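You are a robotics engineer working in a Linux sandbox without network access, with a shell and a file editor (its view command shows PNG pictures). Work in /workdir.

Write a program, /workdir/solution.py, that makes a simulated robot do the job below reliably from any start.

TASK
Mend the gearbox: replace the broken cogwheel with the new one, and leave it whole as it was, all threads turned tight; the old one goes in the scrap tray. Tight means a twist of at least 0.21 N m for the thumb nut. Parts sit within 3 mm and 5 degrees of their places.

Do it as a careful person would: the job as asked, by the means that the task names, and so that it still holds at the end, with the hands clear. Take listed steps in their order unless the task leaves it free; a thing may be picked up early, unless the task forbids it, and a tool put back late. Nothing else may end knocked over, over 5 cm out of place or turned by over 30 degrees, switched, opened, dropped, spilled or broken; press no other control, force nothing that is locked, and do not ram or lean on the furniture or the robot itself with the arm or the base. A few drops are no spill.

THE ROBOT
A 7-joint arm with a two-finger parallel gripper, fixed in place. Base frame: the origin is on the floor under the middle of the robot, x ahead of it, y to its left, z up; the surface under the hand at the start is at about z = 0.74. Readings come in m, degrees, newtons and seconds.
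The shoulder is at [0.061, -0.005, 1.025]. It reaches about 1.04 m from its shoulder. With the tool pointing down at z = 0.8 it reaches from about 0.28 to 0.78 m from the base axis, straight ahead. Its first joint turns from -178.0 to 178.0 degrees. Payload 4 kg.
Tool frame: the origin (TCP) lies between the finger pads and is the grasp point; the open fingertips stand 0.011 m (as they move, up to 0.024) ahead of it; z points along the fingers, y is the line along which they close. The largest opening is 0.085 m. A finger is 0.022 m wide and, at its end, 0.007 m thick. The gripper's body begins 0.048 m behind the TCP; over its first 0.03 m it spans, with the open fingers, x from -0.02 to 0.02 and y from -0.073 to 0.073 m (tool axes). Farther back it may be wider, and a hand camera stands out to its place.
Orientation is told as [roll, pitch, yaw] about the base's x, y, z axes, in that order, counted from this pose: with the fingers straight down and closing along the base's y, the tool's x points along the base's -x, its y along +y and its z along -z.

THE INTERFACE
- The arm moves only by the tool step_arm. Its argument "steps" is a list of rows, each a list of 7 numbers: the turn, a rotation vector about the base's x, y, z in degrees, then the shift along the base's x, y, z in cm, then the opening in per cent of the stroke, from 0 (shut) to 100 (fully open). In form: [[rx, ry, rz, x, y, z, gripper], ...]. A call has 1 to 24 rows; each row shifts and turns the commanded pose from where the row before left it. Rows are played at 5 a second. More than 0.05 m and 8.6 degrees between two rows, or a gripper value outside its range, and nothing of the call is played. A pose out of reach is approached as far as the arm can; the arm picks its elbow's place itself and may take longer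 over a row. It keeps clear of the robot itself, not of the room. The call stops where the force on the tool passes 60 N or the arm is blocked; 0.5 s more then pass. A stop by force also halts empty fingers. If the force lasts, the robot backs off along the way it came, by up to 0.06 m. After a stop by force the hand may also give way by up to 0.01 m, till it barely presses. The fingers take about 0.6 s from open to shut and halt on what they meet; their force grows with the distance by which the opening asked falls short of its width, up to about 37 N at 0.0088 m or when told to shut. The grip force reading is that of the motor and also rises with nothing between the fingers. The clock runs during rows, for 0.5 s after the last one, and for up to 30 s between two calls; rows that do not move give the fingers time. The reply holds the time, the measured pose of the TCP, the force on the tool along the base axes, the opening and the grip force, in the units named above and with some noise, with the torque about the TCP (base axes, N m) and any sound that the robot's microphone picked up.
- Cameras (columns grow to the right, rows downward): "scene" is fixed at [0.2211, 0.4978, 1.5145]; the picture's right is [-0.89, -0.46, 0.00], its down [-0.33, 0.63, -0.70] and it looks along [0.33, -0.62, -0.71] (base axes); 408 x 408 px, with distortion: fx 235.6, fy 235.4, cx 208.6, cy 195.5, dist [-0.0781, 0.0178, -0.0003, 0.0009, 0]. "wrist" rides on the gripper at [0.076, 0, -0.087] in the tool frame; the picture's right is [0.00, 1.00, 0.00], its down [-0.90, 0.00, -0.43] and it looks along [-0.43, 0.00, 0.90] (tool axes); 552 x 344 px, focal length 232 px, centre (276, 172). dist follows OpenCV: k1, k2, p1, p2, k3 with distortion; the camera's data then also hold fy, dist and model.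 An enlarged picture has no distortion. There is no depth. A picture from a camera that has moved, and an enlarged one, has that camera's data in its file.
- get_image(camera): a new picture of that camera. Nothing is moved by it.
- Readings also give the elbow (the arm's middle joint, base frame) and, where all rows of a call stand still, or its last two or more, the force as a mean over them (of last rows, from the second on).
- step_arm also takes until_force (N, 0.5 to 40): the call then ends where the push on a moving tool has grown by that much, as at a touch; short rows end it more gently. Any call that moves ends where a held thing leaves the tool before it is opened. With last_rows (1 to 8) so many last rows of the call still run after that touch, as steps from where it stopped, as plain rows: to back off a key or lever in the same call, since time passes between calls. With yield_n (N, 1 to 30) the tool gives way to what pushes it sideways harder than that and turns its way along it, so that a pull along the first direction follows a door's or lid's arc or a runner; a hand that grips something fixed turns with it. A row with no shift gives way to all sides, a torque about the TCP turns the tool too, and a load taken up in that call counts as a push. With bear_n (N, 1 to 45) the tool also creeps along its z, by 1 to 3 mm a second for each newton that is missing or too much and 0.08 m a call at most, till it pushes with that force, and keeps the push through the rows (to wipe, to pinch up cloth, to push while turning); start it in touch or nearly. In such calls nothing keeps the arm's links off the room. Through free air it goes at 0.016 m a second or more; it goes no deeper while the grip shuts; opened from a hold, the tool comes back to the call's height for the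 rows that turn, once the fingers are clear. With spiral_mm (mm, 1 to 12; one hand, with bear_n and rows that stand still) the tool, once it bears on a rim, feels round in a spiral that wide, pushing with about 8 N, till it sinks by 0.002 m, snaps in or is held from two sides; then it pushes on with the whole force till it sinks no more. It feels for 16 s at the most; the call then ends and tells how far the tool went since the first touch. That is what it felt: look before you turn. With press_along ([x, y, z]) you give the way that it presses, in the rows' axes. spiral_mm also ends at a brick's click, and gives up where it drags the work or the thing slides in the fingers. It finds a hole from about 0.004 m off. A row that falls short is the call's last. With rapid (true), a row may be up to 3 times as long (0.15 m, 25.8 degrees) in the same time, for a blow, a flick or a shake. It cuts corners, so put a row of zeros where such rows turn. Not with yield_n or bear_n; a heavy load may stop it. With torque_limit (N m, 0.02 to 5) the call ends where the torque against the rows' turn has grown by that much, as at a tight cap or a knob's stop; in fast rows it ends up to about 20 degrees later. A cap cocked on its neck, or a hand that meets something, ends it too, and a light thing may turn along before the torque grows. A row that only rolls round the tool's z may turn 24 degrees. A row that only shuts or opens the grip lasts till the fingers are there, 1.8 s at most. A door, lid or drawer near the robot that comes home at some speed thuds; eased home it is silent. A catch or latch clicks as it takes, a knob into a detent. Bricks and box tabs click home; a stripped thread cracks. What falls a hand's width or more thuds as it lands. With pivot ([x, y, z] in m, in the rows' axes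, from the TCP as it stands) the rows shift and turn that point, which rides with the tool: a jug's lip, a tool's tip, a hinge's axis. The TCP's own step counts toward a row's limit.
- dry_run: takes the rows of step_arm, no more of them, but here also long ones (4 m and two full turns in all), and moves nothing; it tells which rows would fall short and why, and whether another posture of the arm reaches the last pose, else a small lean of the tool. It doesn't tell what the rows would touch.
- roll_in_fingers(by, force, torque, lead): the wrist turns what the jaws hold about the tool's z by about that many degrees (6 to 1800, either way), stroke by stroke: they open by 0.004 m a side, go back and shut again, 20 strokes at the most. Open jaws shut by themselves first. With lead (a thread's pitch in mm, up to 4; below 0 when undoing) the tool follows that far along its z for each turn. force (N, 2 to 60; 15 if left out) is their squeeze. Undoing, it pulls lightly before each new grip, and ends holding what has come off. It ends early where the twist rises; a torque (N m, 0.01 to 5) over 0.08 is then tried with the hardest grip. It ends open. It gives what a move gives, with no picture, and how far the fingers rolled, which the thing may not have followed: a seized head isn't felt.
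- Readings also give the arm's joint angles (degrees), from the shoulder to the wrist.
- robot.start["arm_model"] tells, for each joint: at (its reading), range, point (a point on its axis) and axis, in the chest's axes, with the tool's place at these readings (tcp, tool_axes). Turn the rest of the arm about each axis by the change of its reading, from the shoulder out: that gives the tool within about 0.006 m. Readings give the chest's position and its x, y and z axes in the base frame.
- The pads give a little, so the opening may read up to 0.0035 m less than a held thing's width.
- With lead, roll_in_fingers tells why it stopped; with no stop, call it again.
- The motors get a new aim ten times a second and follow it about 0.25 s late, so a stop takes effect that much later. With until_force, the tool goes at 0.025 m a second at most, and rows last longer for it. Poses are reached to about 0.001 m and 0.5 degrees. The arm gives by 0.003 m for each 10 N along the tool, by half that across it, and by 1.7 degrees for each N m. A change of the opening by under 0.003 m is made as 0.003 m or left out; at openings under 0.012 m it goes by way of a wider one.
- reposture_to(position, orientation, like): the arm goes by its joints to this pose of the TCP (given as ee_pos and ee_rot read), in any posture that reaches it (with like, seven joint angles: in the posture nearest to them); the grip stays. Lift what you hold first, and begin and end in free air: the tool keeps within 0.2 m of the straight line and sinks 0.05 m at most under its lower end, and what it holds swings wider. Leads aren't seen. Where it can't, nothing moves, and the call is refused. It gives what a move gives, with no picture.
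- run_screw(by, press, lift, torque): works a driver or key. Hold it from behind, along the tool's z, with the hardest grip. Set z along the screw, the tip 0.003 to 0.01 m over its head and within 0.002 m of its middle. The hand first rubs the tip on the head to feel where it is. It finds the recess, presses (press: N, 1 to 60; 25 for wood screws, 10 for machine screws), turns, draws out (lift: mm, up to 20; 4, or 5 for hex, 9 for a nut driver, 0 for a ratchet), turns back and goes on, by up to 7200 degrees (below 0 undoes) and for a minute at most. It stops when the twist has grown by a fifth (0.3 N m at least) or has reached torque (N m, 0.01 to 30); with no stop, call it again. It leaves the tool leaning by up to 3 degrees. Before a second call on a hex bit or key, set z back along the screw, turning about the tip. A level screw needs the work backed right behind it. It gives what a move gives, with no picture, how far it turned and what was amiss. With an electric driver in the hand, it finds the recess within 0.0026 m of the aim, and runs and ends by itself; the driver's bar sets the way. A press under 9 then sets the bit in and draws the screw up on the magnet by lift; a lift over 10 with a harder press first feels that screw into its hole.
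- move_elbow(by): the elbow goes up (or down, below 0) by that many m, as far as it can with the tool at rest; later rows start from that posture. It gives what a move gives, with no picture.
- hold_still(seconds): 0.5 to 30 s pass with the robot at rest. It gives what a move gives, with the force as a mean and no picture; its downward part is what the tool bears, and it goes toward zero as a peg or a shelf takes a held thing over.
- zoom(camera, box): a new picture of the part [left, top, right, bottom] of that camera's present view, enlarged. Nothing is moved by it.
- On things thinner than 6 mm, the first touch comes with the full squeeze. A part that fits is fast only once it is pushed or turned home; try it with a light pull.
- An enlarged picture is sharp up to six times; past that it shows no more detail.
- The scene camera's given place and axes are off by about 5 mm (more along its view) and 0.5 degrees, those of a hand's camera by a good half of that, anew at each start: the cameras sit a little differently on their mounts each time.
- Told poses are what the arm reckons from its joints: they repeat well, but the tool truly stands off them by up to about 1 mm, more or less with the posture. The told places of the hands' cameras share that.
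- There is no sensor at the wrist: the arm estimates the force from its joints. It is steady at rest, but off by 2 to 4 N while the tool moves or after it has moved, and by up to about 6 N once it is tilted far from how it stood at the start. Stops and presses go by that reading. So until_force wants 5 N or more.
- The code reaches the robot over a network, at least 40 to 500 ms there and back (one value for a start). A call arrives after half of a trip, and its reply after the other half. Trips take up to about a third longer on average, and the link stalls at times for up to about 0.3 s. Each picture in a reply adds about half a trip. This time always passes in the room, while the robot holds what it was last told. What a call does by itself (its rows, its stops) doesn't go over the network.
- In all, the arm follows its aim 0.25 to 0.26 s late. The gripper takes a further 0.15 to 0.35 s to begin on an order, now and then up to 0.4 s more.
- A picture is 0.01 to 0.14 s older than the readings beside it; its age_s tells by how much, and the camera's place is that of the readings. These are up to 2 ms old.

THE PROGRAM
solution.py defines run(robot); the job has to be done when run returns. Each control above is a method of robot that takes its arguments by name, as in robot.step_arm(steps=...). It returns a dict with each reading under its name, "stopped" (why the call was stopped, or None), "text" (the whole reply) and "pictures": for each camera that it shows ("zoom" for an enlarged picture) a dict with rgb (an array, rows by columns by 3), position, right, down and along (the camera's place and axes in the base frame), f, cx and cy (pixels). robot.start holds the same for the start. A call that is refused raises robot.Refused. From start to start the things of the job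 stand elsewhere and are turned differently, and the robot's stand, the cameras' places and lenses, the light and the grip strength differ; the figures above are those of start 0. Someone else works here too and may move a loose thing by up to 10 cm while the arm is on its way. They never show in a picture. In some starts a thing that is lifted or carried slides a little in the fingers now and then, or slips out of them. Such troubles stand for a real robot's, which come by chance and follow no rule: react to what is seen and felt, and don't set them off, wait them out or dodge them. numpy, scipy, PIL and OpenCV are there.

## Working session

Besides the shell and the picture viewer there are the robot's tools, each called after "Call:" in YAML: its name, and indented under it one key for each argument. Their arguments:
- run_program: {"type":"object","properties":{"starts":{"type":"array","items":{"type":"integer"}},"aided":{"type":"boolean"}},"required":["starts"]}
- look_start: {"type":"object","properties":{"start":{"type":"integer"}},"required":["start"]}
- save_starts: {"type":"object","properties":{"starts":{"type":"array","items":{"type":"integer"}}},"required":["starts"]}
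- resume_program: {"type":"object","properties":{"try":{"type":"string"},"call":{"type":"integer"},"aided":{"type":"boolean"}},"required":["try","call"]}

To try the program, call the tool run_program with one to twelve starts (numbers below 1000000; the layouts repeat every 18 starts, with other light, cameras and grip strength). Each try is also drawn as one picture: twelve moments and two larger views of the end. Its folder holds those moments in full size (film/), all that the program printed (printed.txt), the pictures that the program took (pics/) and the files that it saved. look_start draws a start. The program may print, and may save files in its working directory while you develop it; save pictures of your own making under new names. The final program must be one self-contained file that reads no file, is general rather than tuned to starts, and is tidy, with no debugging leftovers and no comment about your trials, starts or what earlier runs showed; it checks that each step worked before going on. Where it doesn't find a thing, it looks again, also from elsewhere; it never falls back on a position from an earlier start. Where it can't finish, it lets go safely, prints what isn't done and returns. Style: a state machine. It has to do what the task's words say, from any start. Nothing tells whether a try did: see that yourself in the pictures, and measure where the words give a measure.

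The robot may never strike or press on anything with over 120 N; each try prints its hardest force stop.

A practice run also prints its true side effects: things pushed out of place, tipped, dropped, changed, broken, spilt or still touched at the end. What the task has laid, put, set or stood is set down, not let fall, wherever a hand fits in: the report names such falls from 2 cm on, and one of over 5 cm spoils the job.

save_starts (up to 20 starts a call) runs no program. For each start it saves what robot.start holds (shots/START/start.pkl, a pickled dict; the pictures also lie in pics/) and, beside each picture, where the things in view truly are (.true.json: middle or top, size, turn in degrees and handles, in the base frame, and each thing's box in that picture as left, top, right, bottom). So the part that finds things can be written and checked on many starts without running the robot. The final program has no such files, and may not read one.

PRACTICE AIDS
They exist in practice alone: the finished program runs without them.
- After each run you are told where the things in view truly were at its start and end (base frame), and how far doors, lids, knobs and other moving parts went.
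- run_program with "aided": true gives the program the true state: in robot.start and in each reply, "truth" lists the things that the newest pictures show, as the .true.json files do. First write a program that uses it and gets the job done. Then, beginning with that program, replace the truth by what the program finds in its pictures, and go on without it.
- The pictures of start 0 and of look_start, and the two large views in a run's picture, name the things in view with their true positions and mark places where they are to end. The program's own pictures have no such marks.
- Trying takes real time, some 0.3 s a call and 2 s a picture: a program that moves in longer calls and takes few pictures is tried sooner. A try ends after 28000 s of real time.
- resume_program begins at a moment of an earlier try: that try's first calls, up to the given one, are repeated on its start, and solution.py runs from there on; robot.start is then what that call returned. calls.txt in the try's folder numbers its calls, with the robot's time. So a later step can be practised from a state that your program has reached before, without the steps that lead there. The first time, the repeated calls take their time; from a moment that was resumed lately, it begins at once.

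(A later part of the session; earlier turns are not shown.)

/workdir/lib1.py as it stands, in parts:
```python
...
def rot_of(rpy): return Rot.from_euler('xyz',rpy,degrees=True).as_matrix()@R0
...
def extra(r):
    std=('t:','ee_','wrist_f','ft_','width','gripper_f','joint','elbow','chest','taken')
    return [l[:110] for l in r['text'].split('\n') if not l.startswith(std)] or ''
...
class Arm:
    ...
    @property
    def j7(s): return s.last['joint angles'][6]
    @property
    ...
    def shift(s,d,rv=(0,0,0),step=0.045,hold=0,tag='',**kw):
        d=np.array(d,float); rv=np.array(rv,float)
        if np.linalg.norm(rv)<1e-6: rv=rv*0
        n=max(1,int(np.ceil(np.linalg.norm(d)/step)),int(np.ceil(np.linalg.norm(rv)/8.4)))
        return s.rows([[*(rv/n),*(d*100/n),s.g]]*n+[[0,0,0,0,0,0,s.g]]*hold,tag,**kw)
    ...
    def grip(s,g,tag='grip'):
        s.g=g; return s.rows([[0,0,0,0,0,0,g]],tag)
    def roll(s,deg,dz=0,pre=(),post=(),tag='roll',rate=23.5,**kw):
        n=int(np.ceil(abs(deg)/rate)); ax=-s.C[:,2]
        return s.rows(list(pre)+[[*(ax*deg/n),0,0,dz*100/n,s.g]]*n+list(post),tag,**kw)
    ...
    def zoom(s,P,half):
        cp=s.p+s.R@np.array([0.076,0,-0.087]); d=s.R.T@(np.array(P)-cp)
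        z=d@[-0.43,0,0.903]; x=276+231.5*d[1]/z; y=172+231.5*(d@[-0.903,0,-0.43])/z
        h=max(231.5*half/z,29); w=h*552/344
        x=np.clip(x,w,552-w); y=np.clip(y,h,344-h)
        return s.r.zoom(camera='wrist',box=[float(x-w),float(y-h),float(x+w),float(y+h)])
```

Call:
resume_program:
  try: "011_start0"
  call: 280
  aided: true

```text
start 0: the program ran to its end; ended at 689 s after 157 calls; force stops 0; side effects: none; picture: runs/012_start0/film.png
truly, at the start (base frame, m): gearbox base middle [0.534, 0.016, 0.777], turned -110.0 degrees; pinion gear middle [0.552, 0.065, 0.789], turned -110.0 degrees; cogwheel middle [0.624, 0.259, 0.758], turned 69.0 degrees; output gear middle [0.513, -0.041, 0.782], turned -110.0 degrees; bearing bar middle [0.534, 0.016, 0.801], turned -110.0 degrees; thumb nut middle [0.574, 0.124, 0.813], turned -110.0 degrees; thumb nut middle [0.495, -0.092, 0.813], turned -110.0 degrees; hand wheel middle [0.552, 0.065, 0.818], turned -110.0 degrees; broken cogwheel middle [0.532, 0.008, 0.777], turned -110.0 degrees; scrap tray top [0.658, -0.22, 0.744], turned -90.0 degrees; scrap tray middle [0.658, -0.22, 0.755], turned -90.0 degrees
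truly, at the end (base frame, m): gearbox base middle [0.534, 0.016, 0.777], turned -110.0 degrees; pinion gear middle [0.552, 0.065, 0.789], turned -108.0 degrees; cogwheel middle [0.531, 0.008, 0.777], turned 79.0 degrees; output gear middle [0.513, -0.042, 0.782], turned -101.0 degrees; bearing bar middle [0.534, 0.016, 0.801], turned -110.0 degrees; thumb nut middle [0.573, 0.124, 0.813], turned -55.0 degrees; thumb nut middle [0.549, -0.201, 0.747], turned -126.0 degrees; hand wheel middle [0.552, 0.065, 0.818], turned -110.0 degrees; broken cogwheel middle [0.658, -0.22, 0.762], turned -110.0 degrees; scrap tray top [0.658, -0.22, 0.744], turned -90.0 degrees; leaflet middle [0.872, 0.037, 0.873], turned -82.0 degrees; scrap tray middle [0.658, -0.22, 0.755], turned -90.0 degrees
6 cmd -152.0 Tz [0.41, 0.36, 0.11, 0.27] mean 0.29 w 0.0278 -69.0 [] 
tw yaw -153.9 cmd -154.0 Tz [0.29, 0.27, 0.01, 0.19] mean 0.19 w 0.0281 -69.0 [] 
tw yaw -155.7 cmd -156.0 Tz [0.33, 0.24, 0.23, 0.23] mean 0.26 w 0.0281 -69.0 [] 
tw yaw -157.6 cmd -158.0 Tz [0.1, 0.23, 0.26, 0.23] mean 0.21 w 0.0281 -69.0 [] 
tw yaw -159.8 cmd -160.0 Tz [0.05, 0.0, 0.0, 0.17] mean 0.06 w 0.0281 -70.0 [] 
tw yaw -161.8 cmd -162.0 Tz [0.09, 0.14, 0.04, 0.0] mean 0.07 w 0.0281 -70.0 [] 
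tw yaw -163.8 cmd -164.0 Tz [0.06, -0.11, 0.03, -0.03] mean -0.01 w 0.0281 -70.0 [] 
tw yaw -166.0 cmd -166.0 Tz [0.12, 0.15, 0.04, 0.15] mean 0.11 w 0.0278 -70.0 [] 
tw yaw -171.3 cmd -171.0 Tz [0.08, 0.07, 0.02, 0.14] mean 0.08 w 0.0274 -70.0 [] 
tw yaw -176.1 cmd -176.0 Tz [-0.05, -0.19, -0.26, -0.29] mean -0.20 w 0.0266 -70.0 [] 
tw yaw 179.4 cmd 179.0 Tz [0.22, 0.09, 0.21, 0.11] mean 0.16 w 0.0266 -70.0 [] 
tw yaw 174.2 cmd 174.0 Tz [0.28, 0.15, 0.14, 0.12] mean 0.17 w 0.0274 -72.0 [] 
tw yaw 169.2 cmd 169.0 Tz [0.29, 0.17, 0.14, 0.1] mean 0.17 w 0.0278 -73.0 [] 
tw yaw 164.1 cmd 164.0 Tz [0.3, 0.09, 0.22, -0.01] mean 0.15 w 0.0281 -73.0 [] 
tw yaw 158.9 cmd 159.0 Tz [0.24, 0.04, 0.14, 0.09] mean 0.13 w 0.0281 -73.0 [] 
tw yaw 153.8 cmd 154.0 Tz [-0.02, 0.02, -0.28, 0.01] mean -0.07 w 0.0278 -73.0 [] 
open yaw 153.7 cmd 154.0 Tz [0.02, 0.01, 0.02, 0.02] mean 0.02 w 0.0385 -73.0 [] ['mean force: [-0.95, -0.83, 0.66]']
shut yaw 153.5 cmd 154.0 Tz [-0.02, -0.2, 0.02, -0.12] mean -0.08 w 0.0278 -73.0 [] ['mean force: [-0.79, -1.13, 1.25]']
un yaw 156.0 cmd 156.0 Tz [-0.05, -0.22, 0.07, -0.2] mean -0.10 w 0.0278 -72.0 [] 
un yaw 157.8 cmd 158.0 Tz [-0.13, -0.26, 0.06, -0.15] mean -0.12 w 0.0278 -71.0 [] 
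un yaw 159.8 cmd 160.0 Tz [-0.02, -0.01, -0.04, 0.13] mean 0.01 w 0.0281 -71.0 [] 
un yaw 161.8 cmd 162.0 Tz [-0.03, -0.04, -0.17, -0.05] mean -0.07 w 0.0281 -71.0 [] 
un yaw 163.8 cmd 164.0 Tz [-0.36, -0.2, -0.02, -0.21] mean -0.20 w 0.0281 -70.0 [] 
un yaw 166.0 cmd 166.0 Tz [-0.16, -0.02, -0.16, -0.08] mean -0.10 w 0.0281 -70.0 [] 
un yaw 174.4 cmd 174.0 Tz [0.07, 0.0, 0.13, 0.18] mean 0.10 w 0.0274 -70.0 [] 
un yaw -178.1 cmd -178.0 Tz [-0.18, -0.19, 0.03, -0.11] mean -0.11 w 0.0263 -70.0 [] 
un yaw -170.0 cmd -170.0 Tz [-0.1, -0.25, -0.17, -0.14] mean -0.17 w 0.0266 -63.0 [] 
un yaw -162.2 cmd -162.0 Tz [-0.15, -0.09, -0.06, -0.05] mean -0.09 w 0.0266 -55.0 [] 
open yaw -162.2 cmd -162.0 Tz [-0.07, -0.06, -0.06, -0.07] mean -0.07 w 0.0389 -55.0 [] ['mean force: [-0.63, -1.09, 0.85]']
```

```bash
cd /workdir; tail -1 runs/012_start0/calls.txt; cat lib1.py > solution.py; cat >> solution.py <<'E'
def run(robot):
    a=Arm(robot)
    a.show=lambda tag='':None
    def nut():
        r=robot.get_image(camera='wrist')
        return [t['yaw'] for t in r['truth'] if t['name']=='thumb nut' and t['centre'][2]>0.8]
    def back():
        a.c=a.p;a.C=a.R;a.g=45; a.roll(-a.j7); a.grip(0); a.roll(70); a.grip(45)
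    for tq in (0.12,0.21,0.3,0.4,0.6,0.9):
        back(); n0=nut()
        a.last=robot.roll_in_fingers(by=200,force=37,torque=tq,lead=1.25); print(tq,n0,nut(),a.last['t'],extra(a.last)[1:])
        if tq>0.25:
            a.last=robot.roll_in_fingers(by=60,force=37,torque=tq,lead=1.25); print('  again',nut(),a.last['t'],extra(a.last)[1:])
    a.c=a.p;a.C=a.R;a.g=45; a.roll(60-a.j7); a.grip(0)
    for k in range(3):
        a.roll(-72); print('own',nut(),extra(a.last))
    a.grip(45)
E
```

```text
437 689.2 s hold_still
```

Call:
resume_program:
  try: "012_start0"
  call: 437
  aided: true

```text
start 0: the program ran to its end; ended at 862 s after 59 calls; force stops 0; side effects: none; picture: runs/013_start0/film.png
truly, at the start (base frame, m): gearbox base middle [0.534, 0.016, 0.777], turned -110.0 degrees; pinion gear middle [0.552, 0.065, 0.789], turned -110.0 degrees; cogwheel middle [0.624, 0.259, 0.758], turned 69.0 degrees; output gear middle [0.513, -0.041, 0.782], turned -110.0 degrees; bearing bar middle [0.534, 0.016, 0.801], turned -110.0 degrees; thumb nut middle [0.574, 0.124, 0.813], turned -110.0 degrees; thumb nut middle [0.495, -0.092, 0.813], turned -110.0 degrees; hand wheel middle [0.552, 0.065, 0.818], turned -110.0 degrees; broken cogwheel middle [0.532, 0.008, 0.777], turned -110.0 degrees; scrap tray top [0.658, -0.22, 0.744], turned -90.0 degrees; scrap tray middle [0.658, -0.22, 0.755], turned -90.0 degrees
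truly, at the end (base frame, m): gearbox base middle [0.534, 0.016, 0.777], turned -110.0 degrees; pinion gear middle [0.552, 0.065, 0.789], turned -108.0 degrees; cogwheel middle [0.531, 0.008, 0.777], turned 79.0 degrees; output gear middle [0.513, -0.041, 0.782], turned -101.0 degrees; bearing bar middle [0.534, 0.016, 0.801], turned -110.0 degrees; thumb nut middle [0.573, 0.124, 0.813], turned -72.0 degrees; hand wheel middle [0.552, 0.065, 0.818], turned -110.0 degrees; broken cogwheel middle [0.658, -0.22, 0.762], turned -110.0 degrees; scrap tray top [0.658, -0.22, 0.744], turned -90.0 degrees; leaflet middle [0.872, 0.037, 0.873], turned -82.0 degrees; scrap tray middle [0.658, -0.22, 0.755], turned -90.0 degrees
0.12 [10.0] [-49.0] 709.3 ['fingers rolled: 42.0', 'strokes: 2', 'stopped: the twist at the wrist rose to the torque asked for']
0.21 [21.0] [-57.0] 730.0 ['fingers rolled: 70.0', 'strokes: 3', 'stopped: the twist at the wrist rose to the torque asked for']
0.3 [12.0] [-68.0] 751.1 ['fingers rolled: 71.0', 'strokes: 3', 'stopped: the twist at the wrist rose to the torque asked for']
  again [-70.0] 763.4 ['fingers rolled: 1.0', 'strokes: 2', 'stopped: the twist at the wrist rose to the torque asked for']
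0.4 [-26.0] [-70.0] 785.5 ['fingers rolled: 66.0', 'strokes: 2', 'stopped: the twist at the wrist rose to the torque asked for']
  again [-70.0] 797.8 ['fingers rolled: 1.0', 'strokes: 2', 'stopped: the twist at the wrist rose to the torque asked for']
0.6 [-21.0] [-70.0] 818.6 ['fingers rolled: 47.0', 'strokes: 2', 'stopped: the twist at the wrist rose to the torque asked for']
  again [-70.0] 826.5 ['fingers rolled: 60.0', 'strokes: 1']
0.9 [-2.0] [-71.0] 842.3 ['fingers rolled: 200.0', 'strokes: 2']
  again [-72.0] 849.6 ['fingers rolled: 60.0', 'strokes: 1']
own [-72.0] 
own [-72.0] 
own [-72.0]
```

```bash
cd /workdir; cat runs/008_start0/pics/186_zoom.json; echo; cat runs/008_start0/pics/185_wrist.json; echo; cat lib1.py > solution.py; cat >> solution.py <<'E'
def run(robot):
    a=Arm(robot); log=[]; known={}
    a.show=lambda tag='': (print(tag,a.last['t'],extra(a.last)) if a.last['stopped'] or 'heard' in a.last['text'] or 'reach' in a.last['text'] else None)
    def note(r):
        for t in r['truth']:
            if 'centre' in t and t['name']!='thumb nut':
                o=known.get(t['name'])
                if o and np.linalg.norm(np.array(o['centre'])-t['centre'])>0.004: print('MOVED',r.get('t'),t['name'],o['centre'],t['centre'],t['yaw'],t['tilt'])
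                known[t['name']]=t
    def keep(tag,r):
        note(r); log.append(dict(tag=tag,pic=list(r['pictures'].values())[0],ee_pos=r['ee_pos'],ee_rot=r['ee_rot'],width=r['width'],truth=r['truth']))
    pic=lambda tag: keep(tag,robot.get_image(camera='wrist'))
    note(robot.start)
    a.last=robot.reposture_to(position=[0.5,0.40,1.05],orientation=[0,0,-90],like=[38,30,0,65,0,85,50]); a.c=np.array([0.5,0.4,1.05]); a.C=rot_of([0,0,-90]); print(a.last['t'],a.last['joint angles'])
    psi=[-90.]
    def go(p,yaw=None,**kw):
        if yaw is None: yaw=psi[0]
        if 'g' in kw: a.g=kw.pop('g')
        a.shift(np.array(p)-a.c,[0,0,yaw-psi[0]],**kw); psi[0]=yaw
    pic('survey')
    for y in (0.2,0.0,-0.2): go([0.55,y,1.05]); pic('survey')
    b=known['gearbox base']; c=np.array(b['centre']); yaw=b['yaw']; u=np.array([np.cos(np.radians(yaw)),np.sin(np.radians(yaw)),0])
    at=lambda s,z: np.array([*(c+u*s)[:2],z])
    mid=np.degrees(np.arctan2(c[1],c[0]))-180
    ys=sorted(sorted([yaw+90*k for k in range(-4,4)],key=lambda y:abs(y-mid))[:3])[::-1]
    for y in ys:
        go(at(0,0.92),y,hold=1); pic('box'); keep('boxz',a.zoom(at(0,0.8),0.09))
    w=min([yaw,yaw-180],key=lambda y:abs(y-mid))
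    go(at(-0.0522,0.87),w,hold=1); pic('wheel'); keep('wheelz',a.zoom(at(-0.0522,0.82),0.035))
    go(at(-0.0522,0.8345),g=75); a.grip(0); a.shift([0,0,0.03],step=0.005,hold=1); keep('wheelheld',a.zoom(a.p-[0,0,0.012],0.03))
    cg=np.array(known['cogwheel']['centre']); spot=min([np.array([x,y]) for x in (0.5,0.55,0.6) for y in np.arange(-0.2,0.45,0.03)],key=lambda q:-min(np.linalg.norm(q-cg[:2]),min(np.linalg.norm(q-at(s,0)[:2]) for s in np.linspace(-.13,.13,9))-0.02,np.linalg.norm(q-known['scrap tray']['centre'][:2])-0.05,0.13)+0.05*abs(q[1]-0.1))
    go([*spot,0.8645]); go([*spot,0.769]); a.shift([0,0,-0.012],until_force=6); a.grip(75); go([*spot,0.86],hold=1); pic('wheeltable'); keep('wheeltablez',a.zoom([*spot,0.75],0.04))
    go(at(-0.115,0.87),g=50,hold=1); pic('nut'); keep('nutz',a.zoom(at(-0.115,0.815),0.025))
    go(at(-0.0522,0.87),hold=1); keep('stubz',a.zoom(at(-0.0522,0.815),0.025))
    for k in range(2):
        cg=np.array(known['cogwheel']['centre']); go([*cg[:2],0.87],hold=1); pic('cog')
        if np.linalg.norm(cg-known['cogwheel']['centre'])<0.004: break
    keep('cogz',a.zoom([*cg[:2],0.76],0.055))
    go([*cg[:2],0.7903]); a.grip(0); go([*cg[:2],0.83],hold=1); keep('cogheld',a.zoom(a.p-[0,0,0.03],0.045)); go([*cg[:2],0.795]); a.shift([0,0,-0.012],until_force=6); a.grip(50); go([*cg[:2],0.87]); pic('cog2')
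    t=known['scrap tray']['centre']; go([*t[:2],0.9],hold=1); pic('tray')
    print('leaflet',known.get('leaflet'),'box',b['centre'],b['yaw'],'tray',t,known['scrap tray']['yaw'])
    pickle.dump(log,open('log.pkl','wb'))
E
```

```text
{"position": [0.5576, 0.0794, 0.9559], "right": [0.9386, -0.3449, 0.0001], "down": [-0.3116, -0.8479, 0.429], "along": [-0.1479, -0.4027, -0.9033], "f": 1372.8, "cx": 275.7, "cy": 162.5, "age_s": 0.028}
{"position": [0.5576, 0.0794, 0.956], "right": [0.9386, -0.3449, 0.0001], "down": [-0.3117, -0.8479, 0.429], "along": [-0.1478, -0.4027, -0.9034], "f": 231.5, "cx": 276.0, "cy": 172.0, "age_s": 0.055}
```

Call:
run_program:
  starts: [1,3,5,7,10,15]
  aided: true

```text
start 1: the program crashed; ended at 5 s after 2 calls; force stops 0; side effects: none; picture: runs/014_start1/film.png
truly, at the start (base frame, m): gearbox base middle [0.628, 0.011, 0.777], turned -75.0 degrees; pinion gear middle [0.614, 0.061, 0.789], turned -75.0 degrees; cogwheel middle [0.538, 0.36, 0.758], turned 121.0 degrees; output gear middle [0.644, -0.048, 0.782], turned -75.0 degrees; bearing bar middle [0.628, 0.011, 0.801], turned -75.0 degrees; thumb nut middle [0.597, 0.122, 0.813], turned -75.0 degrees; thumb nut middle [0.659, -0.1, 0.813], turned -75.0 degrees; hand wheel middle [0.614, 0.061, 0.818], turned -75.0 degrees; broken cogwheel middle [0.63, 0.003, 0.777], turned -75.0 degrees; scrap tray top [0.708, -0.27, 0.744], turned -90.0 degrees
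truly, at the end (base frame, m): gearbox base middle [0.628, 0.011, 0.777], turned -75.0 degrees; pinion gear middle [0.614, 0.061, 0.789], turned -75.0 degrees; cogwheel middle [0.538, 0.36, 0.758], turned 121.0 degrees; output gear middle [0.644, -0.048, 0.782], turned -75.0 degrees; bearing bar middle [0.628, 0.011, 0.801], turned -75.0 degrees; thumb nut middle [0.597, 0.122, 0.813], turned -75.0 degrees; thumb nut middle [0.659, -0.1, 0.813], turned -75.0 degrees; hand wheel middle [0.614, 0.061, 0.818], turned -75.0 degrees; broken cogwheel middle [0.63, 0.003, 0.777], turned -75.0 degrees; scrap tray top [0.708, -0.27, 0.744], turned -90.0 degrees
4.8 [46.3, 42.0, 11.5, 44.3, -7.8, 94.4, 51.5]
Traceback (most recent call last):
  File "solution.py", line 79, in run
    pic('survey')
    ~~~^^^^^^^^^^
  File "solution.py", line 71, in <lambda>
    pic=lambda tag: keep(tag,robot.get_image(camera='wrist'))
                    ~~~~^^^^^^^^^^^^^^^^^^^^^^^^^^^^^^^^^^^^^
  File "solution.py", line 70, in keep
    note(r); log.append(dict(tag=tag,pic=list(r['pictures'].values())[0],ee_pos=r['ee_pos'],ee_rot=r['ee_rot'],width=r['width'],truth=r['truth']))
                                                                                ~^^^^^^^^^^
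KeyError: 'ee_pos'

start 3: the program crashed; ended at 6 s after 2 calls; force stops 0; side effects: none; picture: runs/014_start3/film.png
truly, at the start (base frame, m): gearbox base middle [0.704, 0.166, 0.777], turned -107.0 degrees; pinion gear middle [0.72, 0.216, 0.789], turned -107.0 degrees; cogwheel middle [0.531, 0.411, 0.758], turned 87.0 degrees; output gear middle [0.686, 0.107, 0.782], turned -107.0 degrees; bearing bar middle [0.704, 0.166, 0.801], turned -107.0 degrees; thumb nut middle [0.738, 0.276, 0.813], turned -107.0 degrees; thumb nut middle [0.67, 0.056, 0.813], turned -107.0 degrees; hand wheel middle [0.72, 0.216, 0.818], turned -107.0 degrees; broken cogwheel middle [0.702, 0.158, 0.777], turned -107.0 degrees; scrap tray top [0.708, -0.17, 0.744], turned -90.0 degrees; scrap tray middle [0.708, -0.17, 0.755], turned -90.0 degrees; yellow plug middle [0.565, -0.33, 0.747], turned -90.0 degrees
truly, at the end (base frame, m): gearbox base middle [0.704, 0.166, 0.777], turned -107.0 degrees; pinion gear middle [0.72, 0.216, 0.789], turned -107.0 degrees; cogwheel middle [0.531, 0.411, 0.758], turned 87.0 degrees; output gear middle [0.686, 0.107, 0.782], turned -107.0 degrees; bearing bar middle [0.704, 0.166, 0.801], turned -107.0 degrees; thumb nut middle [0.738, 0.276, 0.813], turned -107.0 degrees; thumb nut middle [0.67, 0.056, 0.813], turned -107.0 degrees; hand wheel middle [0.72, 0.216, 0.818], turned -107.0 degrees; broken cogwheel middle [0.702, 0.158, 0.777], turned -107.0 degrees; scrap tray top [0.708, -0.17, 0.744], turned -90.0 degrees
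6.1 [46.8, 42.0, 12.4, 44.2, -8.1, 94.5, 51.9]
Traceback (most recent call last):
  File "solution.py", line 79, in run
    pic('survey')
    ~~~^^^^^^^^^^
  File "solution.py", line 71, in <lambda>
    pic=lambda tag: keep(tag,robot.get_image(camera='wrist'))
                    ~~~~^^^^^^^^^^^^^^^^^^^^^^^^^^^^^^^^^^^^^
  File "solution.py", line 70, in keep
    note(r); log.append(dict(tag=tag,pic=list(r['pictures'].values())[0],ee_pos=r['ee_pos'],ee_rot=r['ee_rot'],width=r['width'],truth=r['truth']))
                                                                                ~^^^^^^^^^^
KeyError: 'ee_pos'

start 5: the program crashed; ended at 10 s after 2 calls; force stops 0; side effects: none; picture: runs/014_start5/film.png
truly, at the start (base frame, m): gearbox base middle [0.58, -0.206, 0.777], turned -73.0 degrees; cogwheel middle [0.668, 0.106, 0.758], turned 173.0 degrees; output gear middle [0.598, -0.265, 0.782], turned -73.0 degrees; bearing bar middle [0.58, -0.206, 0.801], turned -73.0 degrees; thumb nut middle [0.546, -0.097, 0.813], turned -73.0 degrees; thumb nut middle [0.614, -0.316, 0.813], turned -73.0 degrees; hand wheel middle [0.565, -0.157, 0.818], turned -73.0 degrees; broken cogwheel middle [0.582, -0.214, 0.777], turned -73.0 degrees; scrap tray top [0.758, -0.32, 0.744], turned -90.0 degrees; yellow plug middle [0.615, -0.48, 0.747], turned -90.0 degrees
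truly, at the end (base frame, m): gearbox base middle [0.58, -0.206, 0.777], turned -73.0 degrees; pinion gear middle [0.565, -0.157, 0.789], turned -73.0 degrees; cogwheel middle [0.668, 0.106, 0.758], turned 173.0 degrees; output gear middle [0.598, -0.265, 0.782], turned -73.0 degrees; bearing bar middle [0.58, -0.206, 0.801], turned -73.0 degrees; thumb nut middle [0.546, -0.097, 0.813], turned -73.0 degrees; thumb nut middle [0.614, -0.316, 0.813], turned -73.0 degrees; hand wheel middle [0.565, -0.157, 0.818], turned -73.0 degrees; broken cogwheel middle [0.582, -0.214, 0.777], turned -73.0 degrees; scrap tray top [0.758, -0.32, 0.744], turned -90.0 degrees
9.6 [46.2, 41.9, 10.8, 44.5, -7.2, 94.2, 51.5]
Traceback (most recent call last):
  File "solution.py", line 79, in run
    pic('survey')
    ~~~^^^^^^^^^^
  File "solution.py", line 71, in <lambda>
    pic=lambda tag: keep(tag,robot.get_image(camera='wrist'))
                    ~~~~^^^^^^^^^^^^^^^^^^^^^^^^^^^^^^^^^^^^^
  File "solution.py", line 70, in keep
    note(r); log.append(dict(tag=tag,pic=list(r['pictures'].values())[0],ee_pos=r['ee_pos'],ee_rot=r['ee_rot'],width=r['width'],truth=r['truth']))
                                                                                ~^^^^^^^^^^
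KeyError: 'ee_pos'

start 7: the program crashed; ended at 5 s after 2 calls; force stops 0; side effects: none; picture: runs/014_start7/film.png
truly, at the start (base frame, m): gearbox base middle [0.582, 0.103, 0.777], turned -130.0 degrees; pinion gear middle [0.616, 0.143, 0.789], turned -130.0 degrees; cogwheel middle [0.623, 0.338, 0.758], turned 66.0 degrees; output gear middle [0.543, 0.056, 0.782], turned -130.0 degrees; bearing bar middle [0.582, 0.103, 0.801], turned -130.0 degrees; thumb nut middle [0.656, 0.191, 0.813], turned -130.0 degrees; thumb nut middle [0.508, 0.015, 0.813], turned -130.0 degrees; hand wheel middle [0.616, 0.143, 0.818], turned -130.0 degrees; broken cogwheel middle [0.577, 0.096, 0.777], turned -130.0 degrees; scrap tray top [0.658, -0.17, 0.744], turned -90.0 degrees; leaflet middle [0.834, 0.155, 0.873], turned -93.0 degrees
truly, at the end (base frame, m): gearbox base middle [0.582, 0.103, 0.777], turned -130.0 degrees; pinion gear middle [0.616, 0.143, 0.789], turned -130.0 degrees; cogwheel middle [0.623, 0.338, 0.758], turned 66.0 degrees; output gear middle [0.543, 0.056, 0.782], turned -130.0 degrees; bearing bar middle [0.582, 0.103, 0.801], turned -130.0 degrees; thumb nut middle [0.656, 0.191, 0.813], turned -130.0 degrees; thumb nut middle [0.508, 0.015, 0.813], turned -130.0 degrees; hand wheel middle [0.616, 0.143, 0.818], turned -130.0 degrees; broken cogwheel middle [0.577, 0.096, 0.777], turned -130.0 degrees; scrap tray top [0.658, -0.17, 0.744], turned -90.0 degrees
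5.2 [46.2, 41.9, 10.7, 44.3, -7.0, 94.4, 51.2]
Traceback (most recent call last):
  File "solution.py", line 79, in run
    pic('survey')
    ~~~^^^^^^^^^^
  File "solution.py", line 71, in <lambda>
    pic=lambda tag: keep(tag,robot.get_image(camera='wrist'))
                    ~~~~^^^^^^^^^^^^^^^^^^^^^^^^^^^^^^^^^^^^^
  File "solution.py", line 70, in keep
    note(r); log.append(dict(tag=tag,pic=list(r['pictures'].values())[0],ee_pos=r['ee_pos'],ee_rot=r['ee_rot'],width=r['width'],truth=r['truth']))
                                                                                ~^^^^^^^^^^
KeyError: 'ee_pos'

start 10: the program crashed; ended at 6 s after 2 calls; force stops 0; side effects: none; picture: runs/014_start10/film.png
truly, at the start (base frame, m): gearbox base middle [0.588, 0.158, 0.777], turned -163.0 degrees; pinion gear middle [0.638, 0.172, 0.789], turned -163.0 degrees; cogwheel middle [0.562, 0.493, 0.758], turned -42.0 degrees; output gear middle [0.529, 0.14, 0.782], turned -163.0 degrees; bearing bar middle [0.588, 0.158, 0.801], turned -163.0 degrees; thumb nut middle [0.698, 0.19, 0.813], turned -163.0 degrees; thumb nut middle [0.477, 0.125, 0.813], turned -163.0 degrees; hand wheel middle [0.638, 0.172, 0.818], turned -163.0 degrees; broken cogwheel middle [0.58, 0.155, 0.777], turned -163.0 degrees; scrap tray top [0.658, -0.12, 0.744], turned -90.0 degrees
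truly, at the end (base frame, m): gearbox base middle [0.588, 0.158, 0.777], turned -163.0 degrees; pinion gear middle [0.638, 0.172, 0.789], turned -163.0 degrees; cogwheel middle [0.562, 0.493, 0.758], turned -42.0 degrees; output gear middle [0.529, 0.14, 0.782], turned -163.0 degrees; bearing bar middle [0.588, 0.158, 0.801], turned -163.0 degrees; thumb nut middle [0.698, 0.19, 0.813], turned -163.0 degrees; thumb nut middle [0.477, 0.125, 0.813], turned -163.0 degrees; hand wheel middle [0.638, 0.172, 0.818], turned -163.0 degrees; broken cogwheel middle [0.58, 0.155, 0.777], turned -163.0 degrees; scrap tray top [0.658, -0.12, 0.744], turned -90.0 degrees
5.5 [45.9, 41.9, 9.9, 44.4, -6.4, 94.3, 50.9]
Traceback (most recent call last):
  File "solution.py", line 79, in run
    pic('survey')
    ~~~^^^^^^^^^^
  File "solution.py", line 71, in <lambda>
    pic=lambda tag: keep(tag,robot.get_image(camera='wrist'))
                    ~~~~^^^^^^^^^^^^^^^^^^^^^^^^^^^^^^^^^^^^^
  File "solution.py", line 70, in keep
    note(r); log.append(dict(tag=tag,pic=list(r['pictures'].values())[0],ee_pos=r['ee_pos'],ee_rot=r['ee_rot'],width=r['width'],truth=r['truth']))
                                                                                ~^^^^^^^^^^
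KeyError: 'ee_pos'

start 15: the program crashed; ended at 10 s after 2 calls; force stops 0; side effects: none; picture: runs/014_start15/film.png
truly, at the start (base frame, m): gearbox base middle [0.613, -0.006, 0.777], turned -18.0 degrees; pinion gear middle [0.563, 0.01, 0.789], turned -18.0 degrees; cogwheel middle [0.524, 0.307, 0.758], turned 124.0 degrees; output gear middle [0.671, -0.025, 0.782], turned -18.0 degrees; bearing bar middle [0.613, -0.006, 0.801], turned -18.0 degrees; thumb nut middle [0.503, 0.029, 0.813], turned -18.0 degrees; thumb nut middle [0.722, -0.041, 0.813], turned -18.0 degrees; hand wheel middle [0.563, 0.01, 0.818], turned -18.0 degrees; broken cogwheel middle [0.621, -0.009, 0.777], turned -18.0 degrees; scrap tray top [0.708, -0.27, 0.744], turned -90.0 degrees; yellow plug middle [0.566, -0.43, 0.747], turned -90.0 degrees; red plug middle [0.564, -0.48, 0.747], turned -90.0 degrees; scrap tray middle [0.708, -0.27, 0.755], turned -90.0 degrees
truly, at the end (base frame, m): gearbox base middle [0.613, -0.006, 0.777], turned -18.0 degrees; pinion gear middle [0.563, 0.01, 0.789], turned -18.0 degrees; cogwheel middle [0.524, 0.307, 0.758], turned 124.0 degrees; output gear middle [0.671, -0.025, 0.782], turned -18.0 degrees; bearing bar middle [0.613, -0.006, 0.801], turned -18.0 degrees; thumb nut middle [0.503, 0.029, 0.813], turned -18.0 degrees; thumb nut middle [0.722, -0.041, 0.813], turned -18.0 degrees; hand wheel middle [0.563, 0.01, 0.818], turned -18.0 degrees; broken cogwheel middle [0.621, -0.009, 0.777], turned -18.0 degrees; scrap tray top [0.708, -0.27, 0.744], turned -90.0 degrees
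10.1 [45.8, 41.7, 9.9, 44.7, -6.8, 94.0, 50.9]
Traceback (most recent call last):
  File "solution.py", line 79, in run
    pic('survey')
    ~~~^^^^^^^^^^
  File "solution.py", line 71, in <lambda>
    pic=lambda tag: keep(tag,robot.get_image(camera='wrist'))
                    ~~~~^^^^^^^^^^^^^^^^^^^^^^^^^^^^^^^^^^^^^
  File "solution.py", line 70, in keep
    note(r); log.append(dict(tag=tag,pic=list(r['pictures'].values())[0],ee_pos=r['ee_pos'],ee_rot=r['ee_rot'],width=r['width'],truth=r['truth']))
                                                                                ~^^^^^^^^^^
KeyError: 'ee_pos'
```

```bash
cd /workdir; ls -la --time-style=full-iso runs/*/printed.txt | tail -6; ls runs/$(ls runs | tail -1)
```

```text
-rw-r--r-- 1 agent agent   837 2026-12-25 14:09:35.556697356 +0000 runs/014_start1/printed.txt
-rw-r--r-- 1 agent agent   836 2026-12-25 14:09:51.064698098 +0000 runs/014_start10/printed.txt
-rw-r--r-- 1 agent agent   837 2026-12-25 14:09:52.800698181 +0000 runs/014_start15/printed.txt
-rw-r--r-- 1 agent agent   837 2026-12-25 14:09:36.456697399 +0000 runs/014_start3/printed.txt
-rw-r--r-- 1 agent agent   837 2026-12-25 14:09:37.932697470 +0000 runs/014_start5/printed.txt
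-rw-r--r-- 1 agent agent   837 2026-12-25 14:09:35.568697357 +0000 runs/014_start7/printed.txt
calls.txt
film
film.png
pics
printed.txt
solution.py
```

```bash
cd /workdir; sed -i "s/ee_pos=r\['ee_pos'\],ee_rot=r\['ee_rot'\],width=r\['width'\]/ee_pos=a.last['ee_pos'],ee_rot=a.last['ee_rot'],width=a.last['width']/; s/print('MOVED',r.get('t')/print('MOVED',a.last['t']/" solution.py; cp solution.py collect.py
```

```text
(no output)
```

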